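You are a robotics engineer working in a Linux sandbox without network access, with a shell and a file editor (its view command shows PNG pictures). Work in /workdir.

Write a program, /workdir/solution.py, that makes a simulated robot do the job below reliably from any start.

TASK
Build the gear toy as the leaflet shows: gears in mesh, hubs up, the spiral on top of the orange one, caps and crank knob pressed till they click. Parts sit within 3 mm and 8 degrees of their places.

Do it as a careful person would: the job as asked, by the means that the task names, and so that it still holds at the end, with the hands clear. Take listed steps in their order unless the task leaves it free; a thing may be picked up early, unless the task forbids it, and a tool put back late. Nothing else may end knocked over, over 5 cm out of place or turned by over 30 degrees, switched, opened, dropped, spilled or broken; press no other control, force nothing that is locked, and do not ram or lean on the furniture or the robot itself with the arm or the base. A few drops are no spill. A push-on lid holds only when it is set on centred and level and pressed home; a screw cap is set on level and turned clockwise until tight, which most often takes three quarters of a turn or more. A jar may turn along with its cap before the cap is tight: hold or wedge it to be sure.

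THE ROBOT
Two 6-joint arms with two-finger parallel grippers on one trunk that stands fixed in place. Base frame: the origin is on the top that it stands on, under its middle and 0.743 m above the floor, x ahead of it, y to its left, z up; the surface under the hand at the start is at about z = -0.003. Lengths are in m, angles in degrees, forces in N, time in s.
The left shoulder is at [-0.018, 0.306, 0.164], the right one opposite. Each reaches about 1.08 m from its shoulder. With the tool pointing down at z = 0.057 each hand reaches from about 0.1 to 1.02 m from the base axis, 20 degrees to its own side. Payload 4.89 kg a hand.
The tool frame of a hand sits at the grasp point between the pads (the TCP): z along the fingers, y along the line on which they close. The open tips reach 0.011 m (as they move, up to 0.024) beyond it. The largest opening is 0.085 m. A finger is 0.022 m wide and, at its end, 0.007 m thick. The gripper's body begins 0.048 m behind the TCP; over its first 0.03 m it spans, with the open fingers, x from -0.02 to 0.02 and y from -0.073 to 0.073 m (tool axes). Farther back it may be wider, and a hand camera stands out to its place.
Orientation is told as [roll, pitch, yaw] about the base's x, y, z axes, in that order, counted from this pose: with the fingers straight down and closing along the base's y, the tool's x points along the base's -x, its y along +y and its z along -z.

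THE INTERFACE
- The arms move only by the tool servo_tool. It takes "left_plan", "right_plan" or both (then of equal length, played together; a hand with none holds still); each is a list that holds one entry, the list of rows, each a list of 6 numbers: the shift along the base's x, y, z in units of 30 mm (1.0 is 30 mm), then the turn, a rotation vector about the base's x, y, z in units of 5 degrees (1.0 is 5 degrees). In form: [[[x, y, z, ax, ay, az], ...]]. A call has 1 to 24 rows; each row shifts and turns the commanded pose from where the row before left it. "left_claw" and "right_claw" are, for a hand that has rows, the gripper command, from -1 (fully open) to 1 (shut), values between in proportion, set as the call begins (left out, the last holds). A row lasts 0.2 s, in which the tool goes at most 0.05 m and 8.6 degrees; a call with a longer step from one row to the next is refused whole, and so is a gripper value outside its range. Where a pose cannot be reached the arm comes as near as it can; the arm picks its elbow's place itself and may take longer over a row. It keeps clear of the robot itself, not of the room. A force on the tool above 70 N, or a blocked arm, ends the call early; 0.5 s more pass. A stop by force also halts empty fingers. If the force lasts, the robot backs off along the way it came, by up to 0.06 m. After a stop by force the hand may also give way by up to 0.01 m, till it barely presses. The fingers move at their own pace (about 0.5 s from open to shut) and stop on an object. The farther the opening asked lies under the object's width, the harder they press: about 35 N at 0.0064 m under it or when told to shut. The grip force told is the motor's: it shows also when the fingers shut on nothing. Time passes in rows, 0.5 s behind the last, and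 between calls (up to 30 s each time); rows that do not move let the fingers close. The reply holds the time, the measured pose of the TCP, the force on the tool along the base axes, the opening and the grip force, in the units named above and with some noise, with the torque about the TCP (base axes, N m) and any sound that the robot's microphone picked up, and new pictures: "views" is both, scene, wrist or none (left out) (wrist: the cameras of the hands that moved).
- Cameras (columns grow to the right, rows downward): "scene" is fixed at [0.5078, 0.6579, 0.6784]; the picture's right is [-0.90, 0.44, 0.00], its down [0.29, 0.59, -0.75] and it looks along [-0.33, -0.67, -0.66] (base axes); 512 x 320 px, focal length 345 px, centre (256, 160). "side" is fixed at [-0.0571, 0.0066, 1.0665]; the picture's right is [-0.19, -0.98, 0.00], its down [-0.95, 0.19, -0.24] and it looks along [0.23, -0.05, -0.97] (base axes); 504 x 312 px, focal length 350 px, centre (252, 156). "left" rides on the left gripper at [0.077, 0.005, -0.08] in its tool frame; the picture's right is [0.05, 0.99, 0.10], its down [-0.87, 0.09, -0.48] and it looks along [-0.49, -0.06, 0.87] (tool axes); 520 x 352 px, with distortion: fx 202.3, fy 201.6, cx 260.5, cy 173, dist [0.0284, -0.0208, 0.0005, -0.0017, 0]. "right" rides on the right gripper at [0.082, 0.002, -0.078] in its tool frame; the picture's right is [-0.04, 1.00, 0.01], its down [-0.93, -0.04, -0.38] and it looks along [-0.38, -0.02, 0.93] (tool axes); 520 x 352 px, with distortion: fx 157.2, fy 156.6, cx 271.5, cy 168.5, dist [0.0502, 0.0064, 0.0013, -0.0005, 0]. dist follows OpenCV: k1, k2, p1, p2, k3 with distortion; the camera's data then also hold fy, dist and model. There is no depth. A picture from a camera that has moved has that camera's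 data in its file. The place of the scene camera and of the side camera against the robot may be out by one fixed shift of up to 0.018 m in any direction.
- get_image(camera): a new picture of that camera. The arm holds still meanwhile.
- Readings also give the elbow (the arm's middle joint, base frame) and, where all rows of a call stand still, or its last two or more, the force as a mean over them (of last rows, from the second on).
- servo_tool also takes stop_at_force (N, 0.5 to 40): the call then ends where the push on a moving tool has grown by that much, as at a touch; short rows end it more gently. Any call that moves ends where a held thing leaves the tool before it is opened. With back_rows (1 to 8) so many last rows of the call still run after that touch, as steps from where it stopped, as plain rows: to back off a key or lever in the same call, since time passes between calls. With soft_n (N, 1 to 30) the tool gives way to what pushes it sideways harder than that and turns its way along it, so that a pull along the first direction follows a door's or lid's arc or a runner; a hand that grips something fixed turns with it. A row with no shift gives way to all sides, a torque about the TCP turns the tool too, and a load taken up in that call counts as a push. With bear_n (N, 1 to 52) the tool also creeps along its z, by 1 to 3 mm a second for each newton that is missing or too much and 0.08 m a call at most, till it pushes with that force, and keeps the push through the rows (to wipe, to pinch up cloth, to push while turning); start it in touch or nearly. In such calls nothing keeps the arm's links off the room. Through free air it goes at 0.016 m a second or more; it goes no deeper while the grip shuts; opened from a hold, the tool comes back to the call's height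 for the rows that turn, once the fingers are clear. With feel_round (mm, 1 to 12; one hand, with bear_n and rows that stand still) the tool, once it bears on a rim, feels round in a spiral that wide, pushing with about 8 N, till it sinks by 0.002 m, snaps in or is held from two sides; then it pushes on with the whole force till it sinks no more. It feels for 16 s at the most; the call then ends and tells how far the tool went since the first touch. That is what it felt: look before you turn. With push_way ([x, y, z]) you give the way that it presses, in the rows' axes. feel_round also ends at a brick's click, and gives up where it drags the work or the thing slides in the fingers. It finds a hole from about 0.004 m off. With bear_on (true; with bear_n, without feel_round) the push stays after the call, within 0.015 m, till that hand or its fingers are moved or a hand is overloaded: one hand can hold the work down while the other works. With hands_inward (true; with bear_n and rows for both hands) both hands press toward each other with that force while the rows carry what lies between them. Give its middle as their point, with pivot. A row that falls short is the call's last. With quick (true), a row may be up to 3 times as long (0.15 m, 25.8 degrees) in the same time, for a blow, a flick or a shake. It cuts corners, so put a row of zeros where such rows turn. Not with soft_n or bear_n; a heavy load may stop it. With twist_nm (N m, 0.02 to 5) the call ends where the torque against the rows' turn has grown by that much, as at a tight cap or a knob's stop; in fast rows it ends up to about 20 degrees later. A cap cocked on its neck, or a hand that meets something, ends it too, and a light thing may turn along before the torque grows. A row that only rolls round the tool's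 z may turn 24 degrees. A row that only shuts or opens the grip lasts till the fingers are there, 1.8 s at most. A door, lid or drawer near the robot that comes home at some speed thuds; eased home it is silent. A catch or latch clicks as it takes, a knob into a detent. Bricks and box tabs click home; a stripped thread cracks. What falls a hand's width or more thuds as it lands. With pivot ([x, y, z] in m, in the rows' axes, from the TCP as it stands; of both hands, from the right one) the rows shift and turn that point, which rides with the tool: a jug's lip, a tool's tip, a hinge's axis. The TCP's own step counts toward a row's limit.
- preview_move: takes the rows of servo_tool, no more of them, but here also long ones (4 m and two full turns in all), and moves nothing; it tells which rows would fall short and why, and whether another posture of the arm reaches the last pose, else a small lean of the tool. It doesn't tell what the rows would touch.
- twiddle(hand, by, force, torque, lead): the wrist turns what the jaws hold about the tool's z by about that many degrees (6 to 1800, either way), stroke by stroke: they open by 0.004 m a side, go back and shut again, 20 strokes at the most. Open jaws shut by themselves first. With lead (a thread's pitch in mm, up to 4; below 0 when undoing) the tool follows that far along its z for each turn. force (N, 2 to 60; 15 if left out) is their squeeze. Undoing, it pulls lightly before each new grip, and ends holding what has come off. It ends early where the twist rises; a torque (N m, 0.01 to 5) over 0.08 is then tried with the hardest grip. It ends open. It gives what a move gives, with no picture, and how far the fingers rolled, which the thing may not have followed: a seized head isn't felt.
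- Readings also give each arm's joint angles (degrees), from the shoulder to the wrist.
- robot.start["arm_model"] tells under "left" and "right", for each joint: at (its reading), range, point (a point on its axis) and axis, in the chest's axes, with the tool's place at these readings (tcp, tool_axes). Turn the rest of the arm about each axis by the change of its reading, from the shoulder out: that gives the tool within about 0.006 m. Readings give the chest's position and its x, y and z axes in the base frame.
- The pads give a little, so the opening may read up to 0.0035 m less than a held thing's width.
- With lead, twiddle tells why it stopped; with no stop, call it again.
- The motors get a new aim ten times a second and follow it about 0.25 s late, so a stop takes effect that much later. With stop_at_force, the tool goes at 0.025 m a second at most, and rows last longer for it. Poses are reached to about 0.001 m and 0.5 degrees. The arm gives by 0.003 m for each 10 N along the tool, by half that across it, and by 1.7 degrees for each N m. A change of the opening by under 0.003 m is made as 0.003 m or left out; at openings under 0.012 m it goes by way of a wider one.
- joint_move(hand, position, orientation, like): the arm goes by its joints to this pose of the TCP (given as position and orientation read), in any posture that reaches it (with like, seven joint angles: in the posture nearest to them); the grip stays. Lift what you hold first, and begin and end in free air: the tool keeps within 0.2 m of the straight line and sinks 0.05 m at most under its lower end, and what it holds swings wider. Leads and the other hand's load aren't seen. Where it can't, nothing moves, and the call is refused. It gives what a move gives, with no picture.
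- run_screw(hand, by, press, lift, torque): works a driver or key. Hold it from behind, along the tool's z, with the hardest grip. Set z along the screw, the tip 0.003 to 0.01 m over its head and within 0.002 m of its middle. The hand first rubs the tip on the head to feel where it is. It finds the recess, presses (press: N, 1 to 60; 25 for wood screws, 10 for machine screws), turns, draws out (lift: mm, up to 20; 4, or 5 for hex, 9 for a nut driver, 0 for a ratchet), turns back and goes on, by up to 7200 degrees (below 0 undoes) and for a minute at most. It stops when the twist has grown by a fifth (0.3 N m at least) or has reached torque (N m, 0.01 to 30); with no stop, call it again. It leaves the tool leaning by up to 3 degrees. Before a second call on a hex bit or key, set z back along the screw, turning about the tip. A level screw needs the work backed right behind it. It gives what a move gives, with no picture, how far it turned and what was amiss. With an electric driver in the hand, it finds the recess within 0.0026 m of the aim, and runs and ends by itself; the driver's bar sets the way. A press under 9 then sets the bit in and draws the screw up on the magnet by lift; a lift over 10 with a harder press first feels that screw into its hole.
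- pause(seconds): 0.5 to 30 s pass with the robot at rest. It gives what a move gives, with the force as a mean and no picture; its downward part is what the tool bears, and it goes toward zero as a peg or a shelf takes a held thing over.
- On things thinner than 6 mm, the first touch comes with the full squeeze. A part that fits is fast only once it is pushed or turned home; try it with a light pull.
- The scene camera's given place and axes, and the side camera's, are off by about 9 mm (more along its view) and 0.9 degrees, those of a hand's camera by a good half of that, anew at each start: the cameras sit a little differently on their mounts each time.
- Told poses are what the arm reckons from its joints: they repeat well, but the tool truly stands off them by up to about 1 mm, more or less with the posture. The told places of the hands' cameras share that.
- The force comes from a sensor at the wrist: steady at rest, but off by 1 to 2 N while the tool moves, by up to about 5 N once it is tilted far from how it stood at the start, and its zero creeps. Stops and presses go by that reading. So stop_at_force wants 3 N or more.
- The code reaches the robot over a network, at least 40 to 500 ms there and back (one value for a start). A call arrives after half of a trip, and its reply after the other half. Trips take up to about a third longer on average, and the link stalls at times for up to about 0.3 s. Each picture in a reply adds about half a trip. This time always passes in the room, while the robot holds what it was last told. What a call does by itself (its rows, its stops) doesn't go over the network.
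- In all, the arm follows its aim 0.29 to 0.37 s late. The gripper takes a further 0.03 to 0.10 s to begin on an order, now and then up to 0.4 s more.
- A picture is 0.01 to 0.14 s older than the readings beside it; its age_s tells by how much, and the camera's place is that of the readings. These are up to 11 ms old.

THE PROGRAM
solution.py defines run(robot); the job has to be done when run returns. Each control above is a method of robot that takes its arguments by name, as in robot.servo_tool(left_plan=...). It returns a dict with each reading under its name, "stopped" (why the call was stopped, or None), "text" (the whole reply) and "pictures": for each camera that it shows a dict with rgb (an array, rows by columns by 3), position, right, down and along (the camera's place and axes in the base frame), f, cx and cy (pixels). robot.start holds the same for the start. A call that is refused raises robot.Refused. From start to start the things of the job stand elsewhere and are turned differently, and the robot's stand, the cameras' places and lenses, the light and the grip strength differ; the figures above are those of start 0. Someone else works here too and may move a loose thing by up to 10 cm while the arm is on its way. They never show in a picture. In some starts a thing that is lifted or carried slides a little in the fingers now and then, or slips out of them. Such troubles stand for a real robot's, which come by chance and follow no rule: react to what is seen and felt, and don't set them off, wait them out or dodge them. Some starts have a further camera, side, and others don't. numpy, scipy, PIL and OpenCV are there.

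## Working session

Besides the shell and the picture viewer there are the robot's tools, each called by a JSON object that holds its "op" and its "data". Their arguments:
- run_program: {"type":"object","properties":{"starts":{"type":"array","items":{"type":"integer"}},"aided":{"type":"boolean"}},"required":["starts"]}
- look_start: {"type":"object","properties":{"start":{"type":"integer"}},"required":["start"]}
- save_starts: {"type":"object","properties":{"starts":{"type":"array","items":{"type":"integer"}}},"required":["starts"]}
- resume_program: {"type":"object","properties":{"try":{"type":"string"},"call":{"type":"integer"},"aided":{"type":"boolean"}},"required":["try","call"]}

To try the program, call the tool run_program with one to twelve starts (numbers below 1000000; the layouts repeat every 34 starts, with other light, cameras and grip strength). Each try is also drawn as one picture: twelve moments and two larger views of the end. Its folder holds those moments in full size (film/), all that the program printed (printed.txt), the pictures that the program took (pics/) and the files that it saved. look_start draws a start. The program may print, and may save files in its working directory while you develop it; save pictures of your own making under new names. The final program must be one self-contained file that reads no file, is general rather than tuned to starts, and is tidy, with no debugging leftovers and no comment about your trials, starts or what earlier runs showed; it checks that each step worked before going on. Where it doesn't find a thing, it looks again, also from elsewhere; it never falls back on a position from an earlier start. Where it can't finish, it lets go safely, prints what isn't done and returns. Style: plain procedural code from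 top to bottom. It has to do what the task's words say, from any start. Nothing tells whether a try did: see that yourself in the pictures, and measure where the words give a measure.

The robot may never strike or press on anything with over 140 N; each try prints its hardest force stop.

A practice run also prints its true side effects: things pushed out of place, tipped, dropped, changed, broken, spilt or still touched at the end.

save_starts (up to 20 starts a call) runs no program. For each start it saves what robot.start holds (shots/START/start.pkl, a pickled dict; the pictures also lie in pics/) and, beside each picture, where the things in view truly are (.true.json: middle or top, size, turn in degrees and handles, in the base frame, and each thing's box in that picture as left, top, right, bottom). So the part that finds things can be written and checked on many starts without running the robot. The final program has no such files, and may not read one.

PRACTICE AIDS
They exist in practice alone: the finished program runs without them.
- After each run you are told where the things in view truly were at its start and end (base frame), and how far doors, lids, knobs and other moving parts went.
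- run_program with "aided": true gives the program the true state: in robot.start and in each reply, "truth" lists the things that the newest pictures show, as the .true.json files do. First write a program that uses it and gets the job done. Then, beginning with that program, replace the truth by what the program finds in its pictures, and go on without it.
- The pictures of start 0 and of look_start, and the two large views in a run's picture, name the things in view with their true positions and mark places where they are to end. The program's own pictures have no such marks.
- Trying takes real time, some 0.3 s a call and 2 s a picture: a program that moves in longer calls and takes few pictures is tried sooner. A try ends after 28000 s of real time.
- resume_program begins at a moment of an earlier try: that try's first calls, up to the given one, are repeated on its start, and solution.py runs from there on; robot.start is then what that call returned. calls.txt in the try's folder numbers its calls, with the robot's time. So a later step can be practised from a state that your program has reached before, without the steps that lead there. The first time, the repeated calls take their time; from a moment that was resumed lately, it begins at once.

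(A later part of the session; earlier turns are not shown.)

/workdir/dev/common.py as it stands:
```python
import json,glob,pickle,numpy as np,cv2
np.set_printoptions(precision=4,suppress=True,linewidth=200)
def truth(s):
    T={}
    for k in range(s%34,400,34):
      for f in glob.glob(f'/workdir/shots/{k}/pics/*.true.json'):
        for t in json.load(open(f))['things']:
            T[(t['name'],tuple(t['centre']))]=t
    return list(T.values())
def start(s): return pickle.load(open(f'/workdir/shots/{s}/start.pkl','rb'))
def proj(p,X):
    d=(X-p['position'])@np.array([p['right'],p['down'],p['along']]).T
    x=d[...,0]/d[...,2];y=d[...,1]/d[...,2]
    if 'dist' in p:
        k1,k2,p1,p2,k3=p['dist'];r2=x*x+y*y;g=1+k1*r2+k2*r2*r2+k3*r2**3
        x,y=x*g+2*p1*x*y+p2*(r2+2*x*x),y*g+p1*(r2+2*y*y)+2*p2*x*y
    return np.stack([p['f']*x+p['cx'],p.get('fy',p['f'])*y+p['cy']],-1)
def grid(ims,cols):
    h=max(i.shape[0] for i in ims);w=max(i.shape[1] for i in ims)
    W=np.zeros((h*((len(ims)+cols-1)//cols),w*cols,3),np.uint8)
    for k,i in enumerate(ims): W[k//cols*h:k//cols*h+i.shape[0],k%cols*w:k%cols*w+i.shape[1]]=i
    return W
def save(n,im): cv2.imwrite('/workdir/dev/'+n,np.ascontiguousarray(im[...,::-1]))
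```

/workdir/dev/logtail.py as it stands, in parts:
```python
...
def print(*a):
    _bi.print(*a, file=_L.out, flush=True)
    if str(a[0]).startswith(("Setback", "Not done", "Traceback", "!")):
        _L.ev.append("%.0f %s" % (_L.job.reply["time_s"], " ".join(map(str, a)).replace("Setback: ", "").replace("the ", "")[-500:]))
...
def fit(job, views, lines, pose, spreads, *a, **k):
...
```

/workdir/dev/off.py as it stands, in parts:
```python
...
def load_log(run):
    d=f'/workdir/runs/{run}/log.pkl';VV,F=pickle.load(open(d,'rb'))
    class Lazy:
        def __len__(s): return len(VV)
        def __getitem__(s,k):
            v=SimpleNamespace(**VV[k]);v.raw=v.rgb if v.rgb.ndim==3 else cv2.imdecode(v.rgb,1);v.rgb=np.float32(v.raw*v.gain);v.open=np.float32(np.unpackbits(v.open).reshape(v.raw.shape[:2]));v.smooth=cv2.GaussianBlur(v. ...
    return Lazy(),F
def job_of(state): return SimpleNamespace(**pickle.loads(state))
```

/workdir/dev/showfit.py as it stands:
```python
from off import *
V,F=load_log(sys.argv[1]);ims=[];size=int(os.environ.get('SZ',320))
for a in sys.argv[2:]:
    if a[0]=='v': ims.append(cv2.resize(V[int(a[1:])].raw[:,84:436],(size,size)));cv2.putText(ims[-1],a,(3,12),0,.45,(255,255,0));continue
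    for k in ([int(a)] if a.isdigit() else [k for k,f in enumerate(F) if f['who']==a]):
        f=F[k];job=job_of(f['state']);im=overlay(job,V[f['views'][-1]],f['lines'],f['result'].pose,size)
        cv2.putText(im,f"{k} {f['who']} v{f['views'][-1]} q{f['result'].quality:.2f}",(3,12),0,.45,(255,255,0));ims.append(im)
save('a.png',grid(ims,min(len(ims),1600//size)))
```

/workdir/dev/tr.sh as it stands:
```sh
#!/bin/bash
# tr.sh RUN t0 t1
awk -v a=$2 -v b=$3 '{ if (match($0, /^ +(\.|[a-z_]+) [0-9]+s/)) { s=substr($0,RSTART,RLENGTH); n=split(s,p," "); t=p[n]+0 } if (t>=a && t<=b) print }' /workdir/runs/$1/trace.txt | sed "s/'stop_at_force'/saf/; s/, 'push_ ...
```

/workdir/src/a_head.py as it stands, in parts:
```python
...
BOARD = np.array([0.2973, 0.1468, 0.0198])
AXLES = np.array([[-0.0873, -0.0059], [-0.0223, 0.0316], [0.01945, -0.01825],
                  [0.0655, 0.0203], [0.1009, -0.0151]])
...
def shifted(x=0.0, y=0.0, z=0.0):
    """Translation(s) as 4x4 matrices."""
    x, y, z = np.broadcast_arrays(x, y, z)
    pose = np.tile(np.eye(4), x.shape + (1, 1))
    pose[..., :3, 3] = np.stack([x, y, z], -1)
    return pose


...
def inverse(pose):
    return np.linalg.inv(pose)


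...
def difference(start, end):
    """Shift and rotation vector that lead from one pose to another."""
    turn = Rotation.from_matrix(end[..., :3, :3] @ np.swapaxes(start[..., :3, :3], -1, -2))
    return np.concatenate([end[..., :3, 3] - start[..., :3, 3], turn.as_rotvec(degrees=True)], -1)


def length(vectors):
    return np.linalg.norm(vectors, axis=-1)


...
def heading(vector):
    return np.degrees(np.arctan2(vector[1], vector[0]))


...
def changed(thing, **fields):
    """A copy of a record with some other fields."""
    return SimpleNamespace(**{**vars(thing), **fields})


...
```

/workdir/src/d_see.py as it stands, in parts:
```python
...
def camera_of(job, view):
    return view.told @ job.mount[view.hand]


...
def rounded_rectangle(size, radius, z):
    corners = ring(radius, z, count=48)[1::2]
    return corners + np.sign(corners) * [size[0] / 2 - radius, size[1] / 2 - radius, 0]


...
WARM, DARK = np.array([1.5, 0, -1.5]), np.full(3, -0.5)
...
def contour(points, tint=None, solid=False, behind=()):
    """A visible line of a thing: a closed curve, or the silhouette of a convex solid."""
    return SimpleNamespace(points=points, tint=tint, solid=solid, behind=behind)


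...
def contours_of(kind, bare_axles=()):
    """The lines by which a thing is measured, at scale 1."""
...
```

```bash
cd /workdir/dev; W=200 ./tr.sh 024_start20 125 330 | cut -c1-220 | grep -v "measure_in_hand v"; W=200 ./tr.sh 024_start6 120 240 | grep -i "reach\|stop" | head
```

```text
 . 140s l {saf: 6} [193.6 322.7 58.1] F [0.4, 0.0, 1.3] w 0.0353 
 fit#15 measure_again v23 [ 0.48 -0.52 -0.27 0. 0. 0.08] q0.60 in0.82 
 . 146s l {saf: 5} [194.4 321.9 32.7] F [0.3, -0.1, 0.7] w 0.0353 
 . 148s l [194.4 321.9 32.7] F [0.1, -0.3, 1.0] w 0.0245 
 measure_in_hand 151s (cpu 0.7) err [-0.1 0.1 -0.3] tilt 0 true 0
 carry_over 158s (cpu 0.4) (-9, -20)
 measure_in_hand 159s (cpu 0.6) err [-0.8 1.2 -0.7] tilt 0 true 0
 fit#46 measure_toy v25 [-0.79 0.68 0.18 0. 0. 0.91] q0.53 in0.67 
 fit#47 measure_toy v25 [-0.01 0.03 0.11 0. 0. 0.03] q0.53 in0.68 
 . 162s l {saf: 6} [291.5 179.7 84.9] F [0.6, 1.5, -2.3] w 0.0245 
 measure_in_hand 163s (cpu 0.8) err [-0.9 0.7 -1.4] tilt 0 true 0
 fit#63 measure_toy v26 [-0.34 -0.01 0.12 0. 0. 0.22] q0.53 in0.64 
 fit#64 measure_toy v26 [ 0.05 -0.02 0.07 0. 0. -0.05] q0.53 in0.64 
 . 167s l {saf: 5} [290.7 180.3 80.7] F [0.5, 1.2, -0.4] w 0.0245 row 6: touch
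 . 168s l {saf: 8} [290.7 180.3 80.7] F [0.6, 1.0, -0.4] w 0.0245 row 3: touch
 . 180s l {'bear_n': 7.7, 'feel_round': 3} [292.1 179.7 74. ] F [0.3, 1.5, -1.6] w 0.0245 went: [0.0013, -0.0006, -0.0063] / row 6: it sank and bears again, or is held from two sides
 . 182s l {saf: 8} [292. 179.6 73.5] F [0.3, 1.4, -1.9] w 0.0245 row 4: touch
 . 192s l {'bear_n': 7.7, 'feel_round': 4} [289.1 177.6 66. ] F [0.9, 1.1, -0.6] w 0.0245 went: [-0.0032, -0.0019, -0.0073] / row 6: it sank and bears again, or is held from two sides
 . 193s l {saf: 8} [289. 177.6 65.8] F [0.3, 1.5, -1.3] w 0.0245 row 3: touch
Setback: the red does not go onto its axle
 carry_over 200s (cpu 0.2) (-134, -20)
 . 204s l {saf: 4} [152.2 -72.1 40.9] F [0.0, -0.4, -1.1] w 0.0245 row 18: touch
 fit#67 measure_toy v42 [-1.03 -0.95 -0.44 0. 0. 0.08] q0.80 in0.78 
 fit#68 measure_toy v42 [ 0.01 -0. -0.12 0. 0. -0. ] q0.80 in0.78 
 find_parts 280s (cpu 9.4) [('red', (0.87, [146.6, -80.2])), ('yellow', (1.07, [129.0, 97.5])), ('blue', (0.54, [428.4, -268.4])), ('orange', (0.89, [373.9, 498.5])), ('green', (0.9, [368.3, 406.5])),
 plan_transfer 280s (cpu 0.1) ('red', ('left', (-90, 0), 1.8, -5.0, [324.8, 172.6, 13.8, -88.8, 0.0]))
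 fit#79 measure_again v43 [ 0.02 -0.07 -0.12 0. 0. 0.02] q0.50 in0.76 
 . 307s l {saf: 6} [146.4 -77.9 54.7] F [-0.4, 0.1, -0.2] w 0.0355 
 fit#80 measure_again v44 [ 1.2 -0.62 0.03 0. 0. 2.14] q0.09 in0.09 
Setback: the red is not where it was
 fit#83 measure_toy v60 [-0.67 0.39 -0.1 0. 0. -0.03] q0.82 in0.81 
 fit#84 measure_toy v60 [ 0. -0. -0.02 0. 0. -0. ] q0.82 in0.81 
```

```bash
cd /workdir/dev; SZ=780 python showfit.py 024_start20 46 64
```

```text
(no output)
```

View /workdir/dev/a.png

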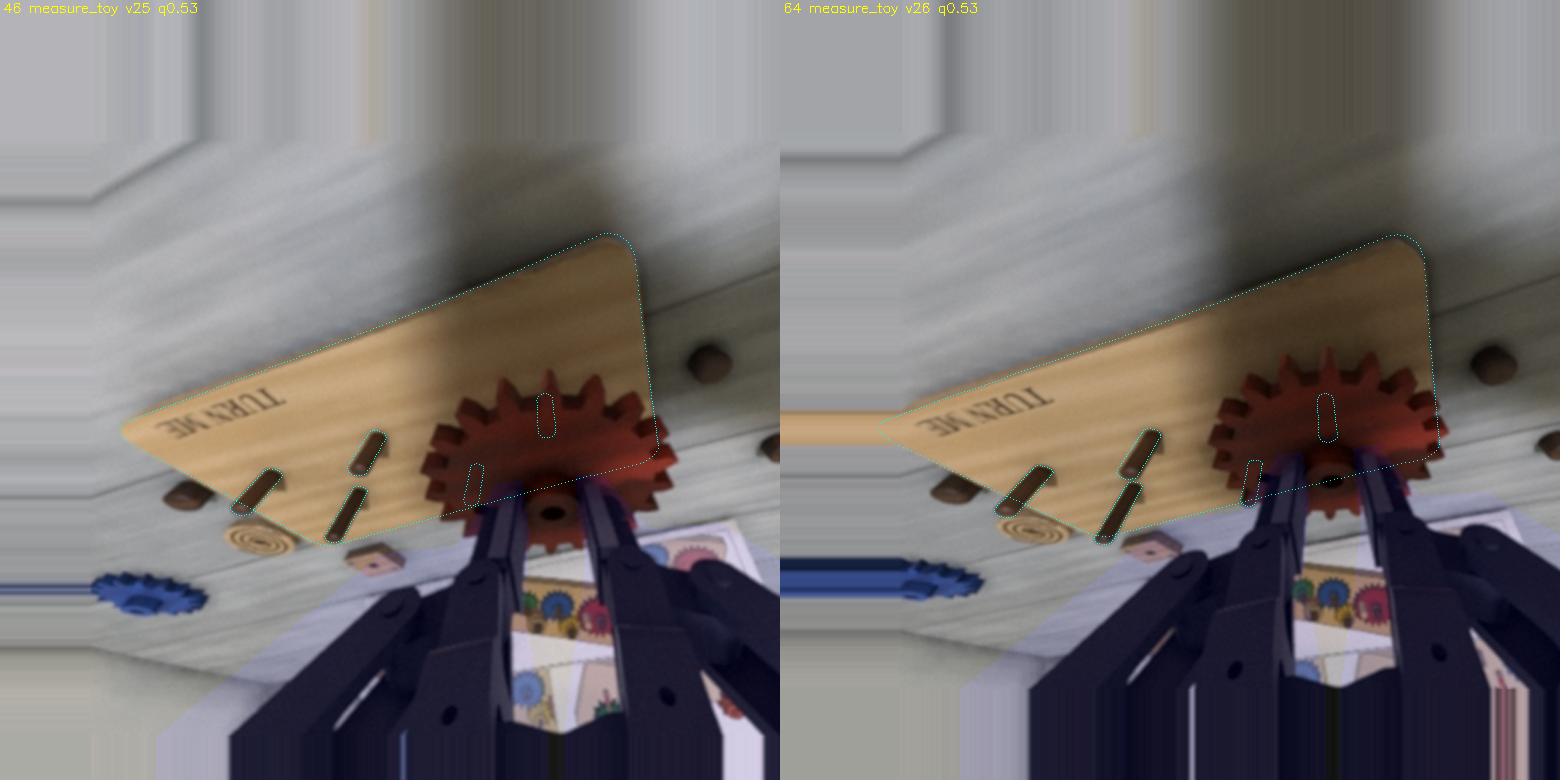

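```bash
cd /workdir/dev; cat > t19.py <<'E'
from off import *
np.set_printoptions(precision=2,suppress=True,linewidth=200)
MM=np.array([1e3]*3+[1]*3)
def lines_for(job,bottom):
    L=contours_of('board',range(5))
    if bottom: L[0]=contour(np.r_[L[0].points,rounded_rectangle(BOARD,0.0143,-bottom)],WARM,True,L[0].behind)
    return L
for r in sys.argv[1:]:
    V,F=load_log(r);f=[f for f in F if f['who']=='calibrate'][-1];job=job_of(f['state']);vs=[V[k] for k in f['views']]
    job.mount,job.scale=f['result'].mounts,f['result'].scale
    T=[t for v in vs for t in v.truth if 'board' in t['name']][-1]
    for b in (0,.008,.012,.015,.0184):
        res=fit(job,vs,lines_for(job,b),f['result'].pose,f['spreads'],(5,3,2,1.5))
        print(r,b,'q%.3f in%.3f'%(res.quality,res.inner_quality),(res.pose[:2,3]-T['centre'][:2])*1e3,round(heading(res.pose[:,0])-T['yaw'],2),'scale',round(res.scale*BOARD[0]*1e3-T['size'][0]*1e3,1),'table',round((res.pose[2,3]-BOARD[2]*res.scale-T['foot_top_z'][0])*1e3,1))
E
(python t19.py 024_start{20,14} > o1.txt &  python t19.py 024_start{15,19} > o2.txt; wait); cat o1.txt o2.txt
python - <<'E'
from off import *
V,F=load_log('024_start20');a=V[26].raw
V2,_=load_log('024_start22');
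ims=[cv2.resize(a[20:200,60:420],None,fx=2.2,fy=2.2,interpolation=cv2.INTER_CUBIC),cv2.resize(V2[47].raw[20:200,160:520],None,fx=2.2,fy=2.2,interpolation=cv2.INTER_CUBIC)]
save('a.png',np.hstack(ims))
E
```

```text
024_start20 0 q0.752 in0.723 [-1.01  0.79] 0.83 scale 0.5 table -1.5
024_start20 0.008 q0.756 in0.728 [-1.02  0.76] 0.86 scale 0.5 table -1.5
024_start20 0.012 q0.761 in0.729 [-1.02  0.76] 0.86 scale 0.5 table -1.5
024_start20 0.015 q0.765 in0.728 [-1.01  0.77] 0.85 scale 0.3 table -1.5
024_start20 0.0184 q0.768 in0.727 [-1.    0.81] 0.83 scale 0.1 table -1.3
024_start14 0 q0.762 in0.759 [-0.43  0.51] 0.37 scale -0.7 table -0.2
024_start14 0.008 q0.769 in0.762 [-0.4   0.51] 0.38 scale -0.8 table -0.1
024_start14 0.012 q0.768 in0.764 [-0.35  0.52] 0.38 scale -0.8 table 0.1
024_start14 0.015 q0.765 in0.762 [-0.33  0.52] 0.36 scale -0.8 table 0.2
024_start14 0.0184 q0.759 in0.761 [-0.31  0.52] 0.35 scale -0.7 table 0.2
024_start15 0 q0.811 in0.780 [ 0.11 -0.04] -0.08 scale -0.7 table -0.5
024_start15 0.008 q0.823 in0.781 [ 0.11 -0.03] -0.07 scale -0.7 table -0.5
024_start15 0.012 q0.830 in0.782 [ 0.13 -0.03] -0.06 scale -0.7 table -0.5
024_start15 0.015 q0.832 in0.781 [ 0.14 -0.03] -0.06 scale -0.7 table -0.4
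024_start15 0.0184 q0.829 in0.777 [ 0.16 -0.03] -0.06 scale -0.8 table -0.2
024_start19 0 q0.776 in0.734 [-0.28 -0.73] -0.24 scale -0.4 table 0.8
024_start19 0.008 q0.792 in0.735 [-0.28 -0.74] -0.24 scale -0.3 table 0.8
024_start19 0.012 q0.800 in0.740 [-0.26 -0.71] -0.25 scale -0.3 table 1.0
024_start19 0.015 q0.802 in0.742 [-0.24 -0.67] -0.26 scale -0.4 table 1.1
024_start19 0.0184 q0.801 in0.741 [-0.22 -0.63] -0.26 scale -0.4 table 1.3
```

View /workdir/dev/a.png

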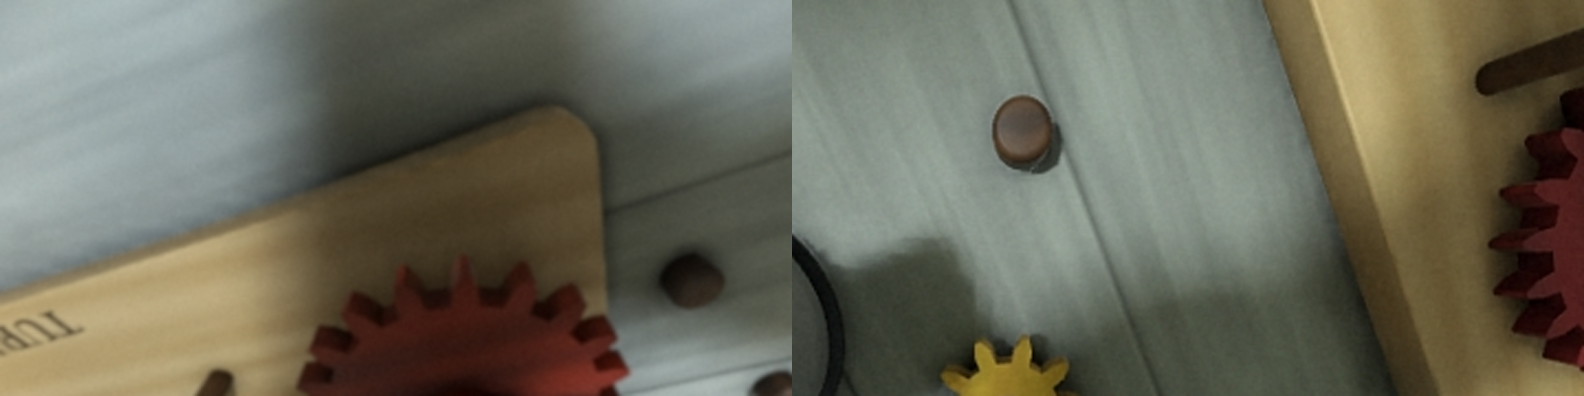

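```bash
cd /workdir/dev; cat > t19.py <<'E'
from off import *
np.set_printoptions(precision=3,suppress=True,linewidth=200)
MM=np.array([1e3]*3+[1]*3)
B=(0,.013,.015,.0165,.018,.0198);R=[]
for r in sys.argv[1:]:
    V,F=load_log(r);seen=set();out=[]
    for f in F:
        if f['who']!='measure_toy' or len(f['views'])>1 or f['views'][0] in seen: continue
        seen.add(f['views'][0]);job=job_of(f['state']);v=V[f['views'][0]]
        c=np.abs((inverse(f['pose'])@camera_of(job,v))[:2,3])
        if (c<BOARD[:2]/2+.005).all(): continue
        row=[]
        for b in B:
            L=list(f['lines'])
            if b: L[0]=contour(np.r_[L[0].points,rounded_rectangle(BOARD,0.0143,-b)],WARM,True,L[0].behind)
            res=fit(job,[v],L,f['pose'],f['spreads'],*f['a'],**f['k']);d=difference(f['pose'],res.pose)*MM
            row.append([res.quality,length(d[:2]),abs(d[5])])
        out.append(row)
    if out: print(r,len(out),*np.mean(out,0).T)
E
(python t19.py 024_start{20,14,16,17,18} > o1.txt &  python t19.py 024_start{15,19,23,24,26} > o2.txt; wait); cat o1.txt o2.txt
```

```text
024_start20 7 [0.569 0.61  0.628 0.64  0.645 0.643] [0.534 0.516 0.583 0.649 0.719 0.794] [0.191 0.156 0.161 0.158 0.151 0.15 ]
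024_start14 9 [0.606 0.667 0.671 0.673 0.673 0.67 ] [0.349 0.336 0.365 0.39  0.421 0.463] [0.056 0.068 0.075 0.08  0.084 0.088]
024_start16 3 [0.805 0.765 0.744 0.728 0.71  0.692] [0.217 0.569 0.655 0.721 0.784 0.858] [0.09  0.155 0.21  0.248 0.287 0.333]
024_start17 13 [0.59  0.665 0.667 0.666 0.662 0.653] [0.361 0.545 0.627 0.693 0.755 0.829] [0.09  0.099 0.105 0.109 0.111 0.115]
024_start18 6 [0.665 0.729 0.728 0.725 0.72  0.711] [0.321 0.402 0.466 0.513 0.561 0.614] [0.056 0.061 0.065 0.067 0.07  0.073]
024_start15 3 [0.578 0.58  0.58  0.576 0.58  0.583] [1.306 1.218 1.211 1.195 1.198 1.199] [0.126 0.153 0.141 0.132 0.134 0.149]
024_start19 3 [0.565 0.546 0.544 0.546 0.55  0.554] [0.332 0.361 0.349 0.339 0.332 0.331] [0.078 0.024 0.07  0.092 0.104 0.102]
024_start23 9 [0.549 0.627 0.633 0.633 0.628 0.618] [0.47  0.457 0.525 0.606 0.696 0.806] [0.109 0.084 0.095 0.102 0.111 0.126]
024_start24 11 [0.669 0.688 0.684 0.681 0.676 0.67 ] [0.435 0.554 0.586 0.61  0.635 0.668] [0.047 0.065 0.069 0.072 0.081 0.08 ]
024_start26 6 [0.662 0.667 0.661 0.656 0.651 0.642] [0.55  0.581 0.62  0.65  0.681 0.713] [0.102 0.114 0.117 0.122 0.126 0.131]
```

```bash
cd /workdir/dev; sed -i 's/B=(0,.013,.015,.0165,.018,.0198)/B=(0,-1,.01,.013)/; s/            if b: L\[0\]/            if b<0: L[0]=changed(L[0],behind=L[0].behind+[rounded_rectangle(BOARD,0.0143,-BOARD[2])])\n            elif b: L[0]/' t19.py
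(python t19.py 024_start{20,14,16,17,18} > o1.txt &  python t19.py 024_start{15,19,23,24,26} > o2.txt; wait); cat o1.txt o2.txt
python - <<'E'
from off import *
np.set_printoptions(precision=2,suppress=True,linewidth=200)
V,F=load_log('024_start20');MM=np.array([1e3]*3+[1]*3)
f=F[46];job=job_of(f['state']);v=V[25]
for b in (0,-1,.013,.018):
    L=list(f['lines'])
    if b<0: L[0]=changed(L[0],behind=L[0].behind+[rounded_rectangle(BOARD,0.0143,-BOARD[2])])
    elif b: L[0]=contour(np.r_[L[0].points,rounded_rectangle(BOARD,0.0143,-b)],WARM,True,L[0].behind)
    res=fit(job,[v],L,f['pose'],f['spreads'],*f['a'],**f['k']);A=shifted(*AXLES[0]*job.scale);print(b,difference(f['pose']@A,res.pose@A)*MM,res.quality,(res.pose@A)[:2,3]*1e3)
print([t for t in V[26].truth if 'red' in t['name'] or 'board' in t['name']])
E
```

```text
024_start20 7 [0.569 0.628 0.586 0.61 ] [0.534 0.715 0.455 0.516] [0.191 0.148 0.15  0.156]
024_start14 9 [0.606 0.631 0.656 0.667] [0.349 0.347 0.296 0.336] [0.056 0.062 0.059 0.068]
024_start16 3 [0.805 0.84  0.789 0.765] [0.217 0.212 0.419 0.569] [0.09  0.112 0.105 0.155]
024_start17 13 [0.59  0.615 0.655 0.665] [0.361 0.525 0.432 0.545] [0.09  0.1   0.092 0.099]
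024_start18 6 [0.665 0.658 0.722 0.729] [0.321 0.347 0.324 0.402] [0.056 0.07  0.057 0.061]
024_start15 3 [0.578 0.603 0.582 0.58 ] [1.306 1.245 1.249 1.218] [0.126 0.116 0.145 0.153]
024_start19 3 [0.565 0.57  0.552 0.546] [0.332 0.334 0.411 0.361] [0.078 0.072 0.041 0.024]
024_start23 9 [0.549 0.561 0.609 0.627] [0.47  0.464 0.395 0.457] [0.109 0.076 0.074 0.084]
024_start24 11 [0.669 0.654 0.69  0.688] [0.435 0.484 0.511 0.554] [0.047 0.088 0.065 0.065]
024_start26 6 [0.662 0.594 0.671 0.667] [0.55  0.587 0.526 0.581] [0.102 0.115 0.111 0.114]
0 [-2.13  0.46  0.18  0.    0.    0.91] 0.5275014710251448 [295.94 179.79]
-1 [ 1.02  0.37  0.15  0.    0.   -0.04] 0.7987545196246022 [299.09 179.7 ]
0.013 [-0.08  0.47  0.15  0.    0.    0.24] 0.735245856355423 [297.99 179.79]
0.018 [0.86 0.3  0.15 0.   0.   0.06] 0.8192354827233389 [298.93 179.63]
[{'name': 'gear board', 'centre': [0.312, 0.094, 0.024], 'size': [0.29, 0.143, 0.057], 'yaw': -86.0, 'tilt': 0, 'foot_top_z': [-0.004, 0.053]}, {'name': 'red gear', 'centre': [0.297, 0.179, 0.059], 'size': [0.104, 0.104, 0.02], 'yaw': -85.0, 'tilt': 0, 'foot_top_z': [0.048, 0.069]}]
```

```bash
cd /workdir; grep -c "slip_onto_axle" runs/02[2-4]_*/trace.txt | awk -F: '{s+=$2} END {print s}'; grep -B1 -A3 "'stop_at_force': 8" runs/02[0-4]_*/trace.txt | sed "s/runs.//; s/.trace.txt//; s/'stop_at_force'/saf/; s/, 'push_way': \[0, 0, -1\]//; s/  */ /g; s/head pan, tilt: [^/]*//" | cut -c1-170 | head -60; grep -h "slip_onto_axle" runs/02[2-4]_*/trace.txt | sed 's/.*\[//; s/\]//' | awk '{print int($3*2+100.5)/2-50}' | sort -n | uniq -c | tr '\n' ';'
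```

```text
306
022_start0- . 591s l {saf: 5} [187.8 35.8 73.3] F [-1.0, -0.4, -1.0] w 0.0203 stopped in row 6 (left hand): touch
022_start0: . 593s l {saf: 8} [187.7 35.8 67.2] F [-1.0, -0.1, -2.6] w 0.0203 heard: snap / stopped in row 5 (left hand): touch
022_start0- slip_onto_axle 593s (cpu 0.0) [ 0.67 -0.44 0.1 -0.08 -0.06 0.02]
022_start0- fit#224 measure_toy v90 [-0.34 0.76 0.2 0. 0. -0.08] q0.61 in0.61 
022_start0- fit#225 measure_toy v90 [0. 0.01 0.05 0. 0. 0.01] q0.62 in0.62 
--
022_start0- . 630s l {saf: 5} [225.3 -20.5 79.8] F [-0.5, -1.0, 0.6] w 0.0203 stopped in row 7 (left hand): touch
022_start0: . 631s l {saf: 8} [225.2 -20.3 79.6] F [0.3, -0.6, -0.6] w 0.0203 stopped in row 4 (left hand): touch
022_start0- . 634s l {'bear_n': 9.9, 'feel_round': 3} [225. -20.2 73.7] F [0.1, -1.1, 0.6] w 0.0203 the left tool went since the first touch: [0.0, 0.0002, -0.001] / hear
022_start0: . 635s l {saf: 8} [225. -20.1 73.6] F [-0.5, -0.7, 0.7] w 0.0203 stopped in row 2 (left hand): touch
022_start0- slip_onto_axle 635s (cpu 0.0) [-0.18 0.39 -0.04 -0.14 0.01 0.05]
022_start0- fit#241 measure_toy v96 [-0.54 0.13 -0.1 0. 0. -0.09] q0.67 in0.60 
022_start0- fit#242 measure_toy v96 [ 0.01 0.01 -0.02 0. 0. 0.01] q0.67 in0.61 
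--
022_start10- . 473s l {saf: 5} [273.9 93.1 64.1] F [1.3, 0.8, 0.6] w 0.0199 stopped in row 8 (left hand): touch
022_start10: . 474s l {saf: 8} [274.1 93.4 62.5] F [1.4, 1.3, -2.3] w 0.0199 heard: snap / stopped in row 3 (left hand): touch
022_start10- slip_onto_axle 474s (cpu 0.0) [ 0.04 -0.31 0.68 0.01 -0.14 0.06]
022_start10- fit#193 measure_toy v75 [-0.13 -0.1 0.02 0. 0. 0.03] q0.57 in0.48 
022_start10- fit#194 measure_toy v75 [ 0.1 -0.13 0.01 0. 0. -0.01] q0.61 in0.52 
--
022_start10- . 509s l {saf: 5} [316. 31.8 68.8] F [0.1, 0.9, -0.8] w 0.0199 stopped in row 5 (left hand): touch
022_start10: . 510s l {saf: 8} [316.1 31.5 67.9] F [0.5, 1.2, -0.8] w 0.0199 stopped in row 4 (left hand): touch
022_start10- . 514s l {'bear_n': 10.4, 'feel_round': 3} [316.8 33.5 62.1] F [0.2, -0.3, 0.3] w 0.0199 the left tool went since the first touch: [0.0011, 0.0019, -0.0015] 
022_start10: . 516s l {saf: 8} [316.8 33.5 62.1] F [0.4, 0.2, 0.2] w 0.0199 stopped in row 2 (left hand): touch
022_start10- slip_onto_axle 516s (cpu 0.0) [ 1.36 1.48 0.1 -0.1 0.2 -0.25]
022_start10- fit#210 measure_toy v81 [0.61 0.18 0.06 0. 0. 0.1 ] q0.60 in0.53 
022_start10- fit#211 measure_toy v81 [ 0.02 0.01 0.04 0. 0. -0. ] q0.62 in0.55 
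--
022_start10- . 554s r {saf: 5} [271.7 -9.1 69. ] F [-0.2, -0.4, 0.3] w 0.0199 stopped in row 5 (right hand): touch
022_start10: . 556s r {saf: 8} [271.8 -8.6 63.8] F [-1.0, -1.8, 4.0] w 0.0199 stopped in row 5 (right hand): touch
022_start10- slip_onto_axle 556s (cpu 0.0) [ 0.45 0.02 1.8 0.13 -0.29 0.06]
022_start10- . 558s r {'bear_n': 15.1} [271.7 -8.2 60.2] F [-2.1, -0.2, 14.2] w 0.0199 heard: snap
022_start10- fit#227 measure_toy v87 [-0.25 -0.21 -0.04 0. 0. -0. ] q0.59 in0.48 
--
022_start10- . 592s r {saf: 5} [311.8 -51.1 77. ] F [-0.1, -0.9, 0.6] w 0.0199 stopped in row 6 (right hand): touch
022_start10: . 594s r {saf: 8} [311.6 -51.3 71.2] F [1.1, -0.8, -2.3] w 0.0199 heard: snap / stopped in row 5 (right hand): touch
022_start10- slip_onto_axle 594s (cpu 0.0) [ 0.44 -0.1 0.82 0.07 -0.07 -0.08]
022_start10- fit#244 measure_toy v93 [ 0.24 0.07 -0.04 0. 0. 0.08] q0.63 in0.52 
022_start10- fit#245 measure_toy v93 [ 0.04 0.1 -0.02 0. 0. -0.01] q0.65 in0.55 
--
022_start21- . 475s r {saf: 5} [302.4 97.1 67.6] F [-0.5, 0.3, 0.3] w 0.0196 stopped in row 5 (right hand): touch
022_start21: . 477s r {saf: 8} [302.5 97.3 62.9] F [0.0, 0.5, 1.7] w 0.0196 stopped in row 5 (right hand): touch
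022_start21- slip_onto_axle 477s (cpu 0.0) [-0. -0.13 1.88 0.15 -0.13 0.11]
022_start21- . 479s r {'bear_n': 14.9} [302.7 97.3 60.6] F [-1.3, -2.1, 12.3] w 0.0196 heard: snap
022_start21- fit#190 measure_toy v75 [-0.23 -0.25 0.14 0. 0. -0.09] q0.62 in0.55 
--
022_start21- . 512s r {saf: 5} [346. 40.3 68.1] F [0.3, 0.0, 0.6] w 0.0196 stopped in row 6 (right hand): touch
022_start21: . 513s r {saf: 8} [345.9 40.3 67.7] F [0.1, 0.2, 0.0] w 0.0196 stopped in row 4 (right hand): touch
022_start21- . 517s r {'bear_n': 10.1, 'feel_round': 3} [345. 40. 61.7] F [1.0, 0.2, 0.8] w 0.0196 the right tool went since the first touch: [-0.0006, -0.0003, -0.0013] 
022_start21: . 518s r {saf: 8} [345.1 40. 61.7] F [1.1, 0.0, 0.9] w 0.0196 stopped in row 2 (right hand): touch
022_start21- slip_onto_axle 518s (cpu 0.0) [-0.64 -0.34 0.36 0.37 -0.48 0.2 ]
022_start21- fit#207 measure_toy v81 [-0.54 0.11 -0.08 0. 0. 0.01] q0.62 in0.55 
022_start21- fit#208 measure_toy v81 [-0.01 -0.02 -0.02 0. 0. 0. ] q0.65 in0.58 
--
022_start21- . 555s l {saf: 5} [302.8 -5.4 67.3] F [-0.8, -1.0, 0.8] w 0.0196 stopped in row 5 (left hand): touch
022_start21: . 556s l {saf: 8} [302.9 -5.5 66.5] F [0.0, -1.1, 0.0] w 0.0196 stopped in row 4 (left hand): touch
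022_start21- . 558s l {'bear_n': 10.2, 'feel_round': 3} [302.4 -5.5 60.9] F [-0.8, -0.5, 1.1] w 0.0196 the left tool went since the first touch: [-0.0002, 0.0001, -0.0008
022_start21: . 560s l {saf: 8} [302.3 -5.4 60.9] F [-0.3, -0.5, 0.5] w 0.0196 stopped in row 2 (left hand): touch
022_start21- slip_onto_axle 560s (cpu 0.0) [-0.61 -0.3 0.67 0.01 -0.28 -0.09]
022_start21- fit#224 measure_toy v87 [-0.33 0.13 0.01 0. 0. -0. ] q0.52 in0.40 
      1 -2.5;      2 -2;      2 -1.5;     10 -1;     52 -0.5;     80 0;     43 0.5;     42 1;     35 1.5;     38 2;      1 4.5;
```

```bash
cd /workdir; grep "'stop_at_force': 8\|feel_round" runs/02[2-4]_*/trace.txt | grep -v "w 0.01\|w 0.020\|w 0.021\|w 0.02 " | sed "s/runs.//; s/.trace.txt//; s/'stop_at_force'/saf/; s/, 'push_way': \[0, 0, -1\]//; s/  */ /g; s/head pan, tilt: [^/]*//; s/the [a-z]* tool went since the first touch//" | cut -c1-170 | head -30; echo; grep -h "feel_round" runs/02[2-4]_*/trace.txt | grep "w 0.01\|w 0.020\|w 0.021\|w 0.02 " | sed 's/.*first touch: //' | sed 's/\[.*\]//' | sort | uniq -c
```

```text
022_start25: . 464s r {saf: 8} [305. 2.8 76.1] F [-0.3, 0.4, 0.1] w 0.0255 stopped in row 3 (right hand): touch
022_start25: . 469s r {'bear_n': 10.0, 'feel_round': 3} [305.5 2.3 47.8] F [-0.1, 0.1, 0.9] w 0.0255 : [0.0006, -0.0003, -0.0278] / stopped in row 6 (right hand): it sank
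022_start25: . 471s r {saf: 8} [305.6 2.4 47.8] F [-0.1, 0.5, 0.4] w 0.0255 stopped in row 2 (right hand): touch
022_start33: . 303s l {saf: 8} [358.4 -14.5 70.9] F [-0.1, -0.1, 0.3] w 0.0237 stopped in row 4 (left hand): touch
022_start33: . 307s l {'bear_n': 10.1, 'feel_round': 3} [358.3 -14.6 44.8] F [-1.1, -0.1, 0.3] w 0.0237 : [-0.0002, 0.0001, -0.0261] / stopped in row 6 (left hand): it sa
022_start33: . 309s l {saf: 8} [358.3 -14.6 44.8] F [-0.9, -0.2, 0.6] w 0.0237 stopped in row 2 (left hand): touch
022_start7: . 190s l {saf: 8} [348.2 32.6 47.3] F [-1.6, 0.5, 5.5] w 0.0237 
023_start1: . 200s l {saf: 8} [261.3 44.3 55.2] F [-0.1, -0.1, 0.8] w 0.0253 / stopped in row 15 (left hand): touch
023_start1: . 426s r {saf: 8} [271.9 -42.8 54. ] F [-1.2, -1.2, 5.5] w 0.0279 
023_start11: . 296s r {saf: 8} [ 208.9 -108.4 48.8] F [-0.3, 1.6, 6.2] w 0.0255 
023_start12: . 308s l {saf: 8} [303.2 -74.7 49.5] F [-0.4, 0.9, 4.7] w 0.0245 
023_start13: . 390s l {saf: 8} [305.8 -61.1 52.1] F [-0.4, -0.4, 0.6] w 0.0267 stopped in row 19 (left hand): touch
023_start13: . 432s l {saf: 8} [272.2 -93.7 52.3] F [0.4, 1.2, 0.6] w 0.0231 stopped in row 15 (left hand): touch
023_start3: . 192s l {saf: 8} [305.8 83.9 46.9] F [0.7, -0.3, 1.3] w 0.0248 stopped in row 16 (left hand): touch
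023_start3: . 272s l {saf: 8} [291.8 -3.9 83.8] F [0.8, 0.3, 0.7] w 0.028 stopped in row 4 (left hand): touch
023_start3: . 277s l {'bear_n': 10.2, 'feel_round': 3} [291.4 -3.3 47. ] F [0.4, 1.1, 2.3] w 0.028 : [-0.0002, 0.0001, -0.0169] / stopped in row 6 (left hand): it sank an
023_start3: . 278s l {saf: 8} [291.6 -3.4 47. ] F [0.6, 1.3, 1.5] w 0.028 stopped in row 2 (left hand): touch
023_start4: . 300s l {saf: 8} [358.4 54.1 71. ] F [0.2, 0.1, -0.2] w 0.0237 stopped in row 3 (left hand): touch
023_start4: . 319s l {'bear_n': 10.2, 'feel_round': 3} [358.1 57.2 44.8] F [-2.4, -0.1, 7.2] w 0.0231 : [-0.0004, 0.0031, -0.0003]
023_start4: . 320s l {saf: 8} [358.8 57.2 44.9] F [0.0, -0.4, 0.6] w 0.0231 stopped in row 2 (left hand): touch
023_start4: . 398s r {saf: 8} [343.8 -23.3 77.9] F [0.4, 0.4, 0.3] w 0.0265 stopped in row 4 (right hand): touch
023_start4: . 402s r {'bear_n': 10.1, 'feel_round': 3} [344.4 -22.8 42.8] F [0.2, 0.2, 1.2] w 0.0265 : [0.0003, 0.0, -0.0348] / stopped in row 6 (right hand): it sank and
023_start4: . 403s r {saf: 8} [344.4 -22.6 42.8] F [0.2, 0.3, 3.0] w 0.0265 
023_start4: . 444s l {saf: 8} [308.8 -55. 44.8] F [-0.1, 0.3, 4.8] w 0.0239 
023_start5: . 328s r {saf: 8} [283.8 16.9 53. ] F [0.0, -0.5, 1.2] w 0.0252 stopped in row 15 (right hand): touch
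023_start7: . 318s l {saf: 8} [308.5 -84.2 72.3] F [0.3, 0.6, -0.8] w 0.0232 stopped in row 4 (left hand): touch
023_start7: . 321s l {'bear_n': 9.3, 'feel_round': 3} [308.7 -84.4 46.6] F [0.2, -0.6, 0.8] w 0.0232 : [-0.0001, 0.0001, -0.0257] / stopped in row 6 (left hand): it sank 
023_start7: . 323s l {saf: 8} [308.9 -84.6 46.6] F [0.5, -0.6, 0.4] w 0.0232 stopped in row 2 (left hand): touch
023_start8: . 227s r {saf: 8} [229.7 10.4 51.4] F [-0.1, 0.2, 1.1] w 0.0251 stopped in row 15 (right hand): touch
023_start8: . 348s l {saf: 8} [272. -33.8 75.1] F [0.1, 0.7, 0.2] w 0.0485 stopped in row 4 (left hand): touch

     11 
     17  / heard: snap / stopped in row 6 (left hand): it sank and bears again, or is held from two sides; the commanded pose is now the measured one
     18  / heard: snap / stopped in row 6 (right hand): it sank and bears again, or is held from two sides; the commanded pose is now the measured one
      1  / stopped in row 6 (left hand): it sank and bears again, or is held from two sides; the commanded pose is now the measured one
      1  / stopped in row 6 (right hand): it sank and bears again, or is held from two sides; the commanded pose is now the measured one
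```

```bash
cd /workdir; grep -B2 -A3 "'feel_round': 4" runs/02[2-4]_*/trace.txt | sed "s/runs.//; s/.trace.txt//; s/'stop_at_force'/saf/; s/, 'push_way': \[0, 0, -1\]//; s/  */ /g; s/head pan, tilt: [^/]*//; s/the [a-z]* tool went since the first touch//" | cut -c1-150 | head -40; grep -h "feel_round" runs/02[2-4]_*/trace.txt | grep -v "stopped" | sed "s/'stop_at_force'/saf/; s/, 'push_way': \[0, 0, -1\]//; s/  */ /g; s/head pan, tilt: [^/]*//; s/the [a-z]* tool went since the first touch//" 
```

```text
022_start7- . 540s l {'bear_n': 17.5, 'feel_round': 3} [343.4 -51.1 70.9] F [-3.2, -6.4, 7.7] w 0.0192 : [-0.0005, 0.0033, -0.0008]
022_start7- . 541s l {saf: 8} [343.6 -50.9 70.6] F [0.1, -4.1, 0.2] w 0.0192 stopped in row 3 (left hand): touch
022_start7: . 558s l {'bear_n': 17.5, 'feel_round': 4} [343.9 -49.4 70.4] F [2.4, -0.3, 7.5] w 0.0192 : [-0.0001, 0.0011, -0.0002]
022_start7- . 560s l {saf: 8} [344.2 -49.5 70.3] F [1.0, -1.3, 1.1] w 0.0192 stopped in row 4 (left hand): touch
022_start7- . 577s l {'bear_n': 17.5, 'feel_round': 5} [345.8 -44.3 66.9] F [0.8, -0.7, 5.8] w 0.0192 : [0.0021, 0.0052, -0.0031]
022_start7- . 578s l {saf: 8} [345.8 -44.2 67.2] F [-0.2, -0.8, 2.9] w 0.0192 stopped in row 4 (left hand): touch
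--
024_start20- . 180s l {'bear_n': 7.7, 'feel_round': 3} [292.1 179.7 74. ] F [0.3, 1.5, -1.6] w 0.0245 : [0.0013, -0.0006, -0.0063] / stopped in row 6 
024_start20- . 182s l {saf: 8} [292. 179.6 73.5] F [0.3, 1.4, -1.9] w 0.0245 stopped in row 4 (left hand): touch
024_start20: . 192s l {'bear_n': 7.7, 'feel_round': 4} [289.1 177.6 66. ] F [0.9, 1.1, -0.6] w 0.0245 : [-0.0032, -0.0019, -0.0073] / stopped in row 6
024_start20- . 193s l {saf: 8} [289. 177.6 65.8] F [0.3, 1.5, -1.3] w 0.0245 stopped in row 3 (left hand): touch
024_start20-Setback: the red does not go onto its axle
024_start20- carry_over 200s (cpu 0.2) (-134, -20)
 . 540s l {'bear_n': 17.5, 'feel_round': 3} [343.4 -51.1 70.9] F [-3.2, -6.4, 7.7] w 0.0192 : [-0.0005, 0.0033, -0.0008]
 . 558s l {'bear_n': 17.5, 'feel_round': 4} [343.9 -49.4 70.4] F [2.4, -0.3, 7.5] w 0.0192 : [-0.0001, 0.0011, -0.0002]
 . 577s l {'bear_n': 17.5, 'feel_round': 5} [345.8 -44.3 66.9] F [0.8, -0.7, 5.8] w 0.0192 : [0.0021, 0.0052, -0.0031]
 . 596s l {'bear_n': 17.5, 'feel_round': 6} [343.5 -38.9 59.8] F [1.7, -6.1, 7.7] w 0.0192 : [-0.0023, 0.005, -0.0074]
 . 636s r {'bear_n': 9.8, 'feel_round': 3} [ 264.6 -154.5 61.6] F [1.6, -2.5, 6.5] w 0.0204 : [-0.003, -0.0002, 0.0001]
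 . 587s r {'bear_n': 9.9, 'feel_round': 3} [302.2 87.7 58.8] F [-1.1, -9.9, 9.1] w 0.0204 : [-0.002, 0.0025, -0.0002]
 . 319s l {'bear_n': 10.2, 'feel_round': 3} [358.1 57.2 44.8] F [-2.4, -0.1, 7.2] w 0.0231 : [-0.0004, 0.0031, -0.0003]
 . 708s r {'bear_n': 9.6, 'feel_round': 3} [291.8 102.2 74.6] F [-1.2, -3.8, 10.4] w 0.0204 : [-0.0016, 0.0006, -0.0001]
 . 366s l {'bear_n': 10.6, 'feel_round': 3} [269.4 -34.8 59.3] F [1.6, -3.2, 7.8] w 0.0485 : [-0.0027, -0.0012, 0.0]
 . 460s l {'bear_n': 10.5, 'feel_round': 3} [274.6 52. 65. ] F [1.5, -2.9, 7.0] w 0.0208 : [-0.0026, -0.0008, 0.0001]
 . 619s r {'bear_n': 8.8, 'feel_round': 3} [249.8 46.7 61.8] F [-3.7, -2.7, 8.2] w 0.0197 : [-0.0011, 0.0031, 0.0]
 . 430s l {'bear_n': 10.5, 'feel_round': 3} [283.7 62.2 63.8] F [1.4, -3.7, 8.0] w 0.0197 : [-0.0031, -0.0002, 0.0]
 . 423s r {'bear_n': 10.9, 'feel_round': 3} [270.1 169.1 63.6] F [6.3, 1.3, 7.7] w 0.0205 : [-0.0026, -0.0029, -0.0001]
 . 289s l {'bear_n': 10.4, 'feel_round': 3} [336.4 -33.9 47.7] F [3.4, -6.1, 9.7] w 0.0279 : [-0.0032, -0.0011, -0.001]
```

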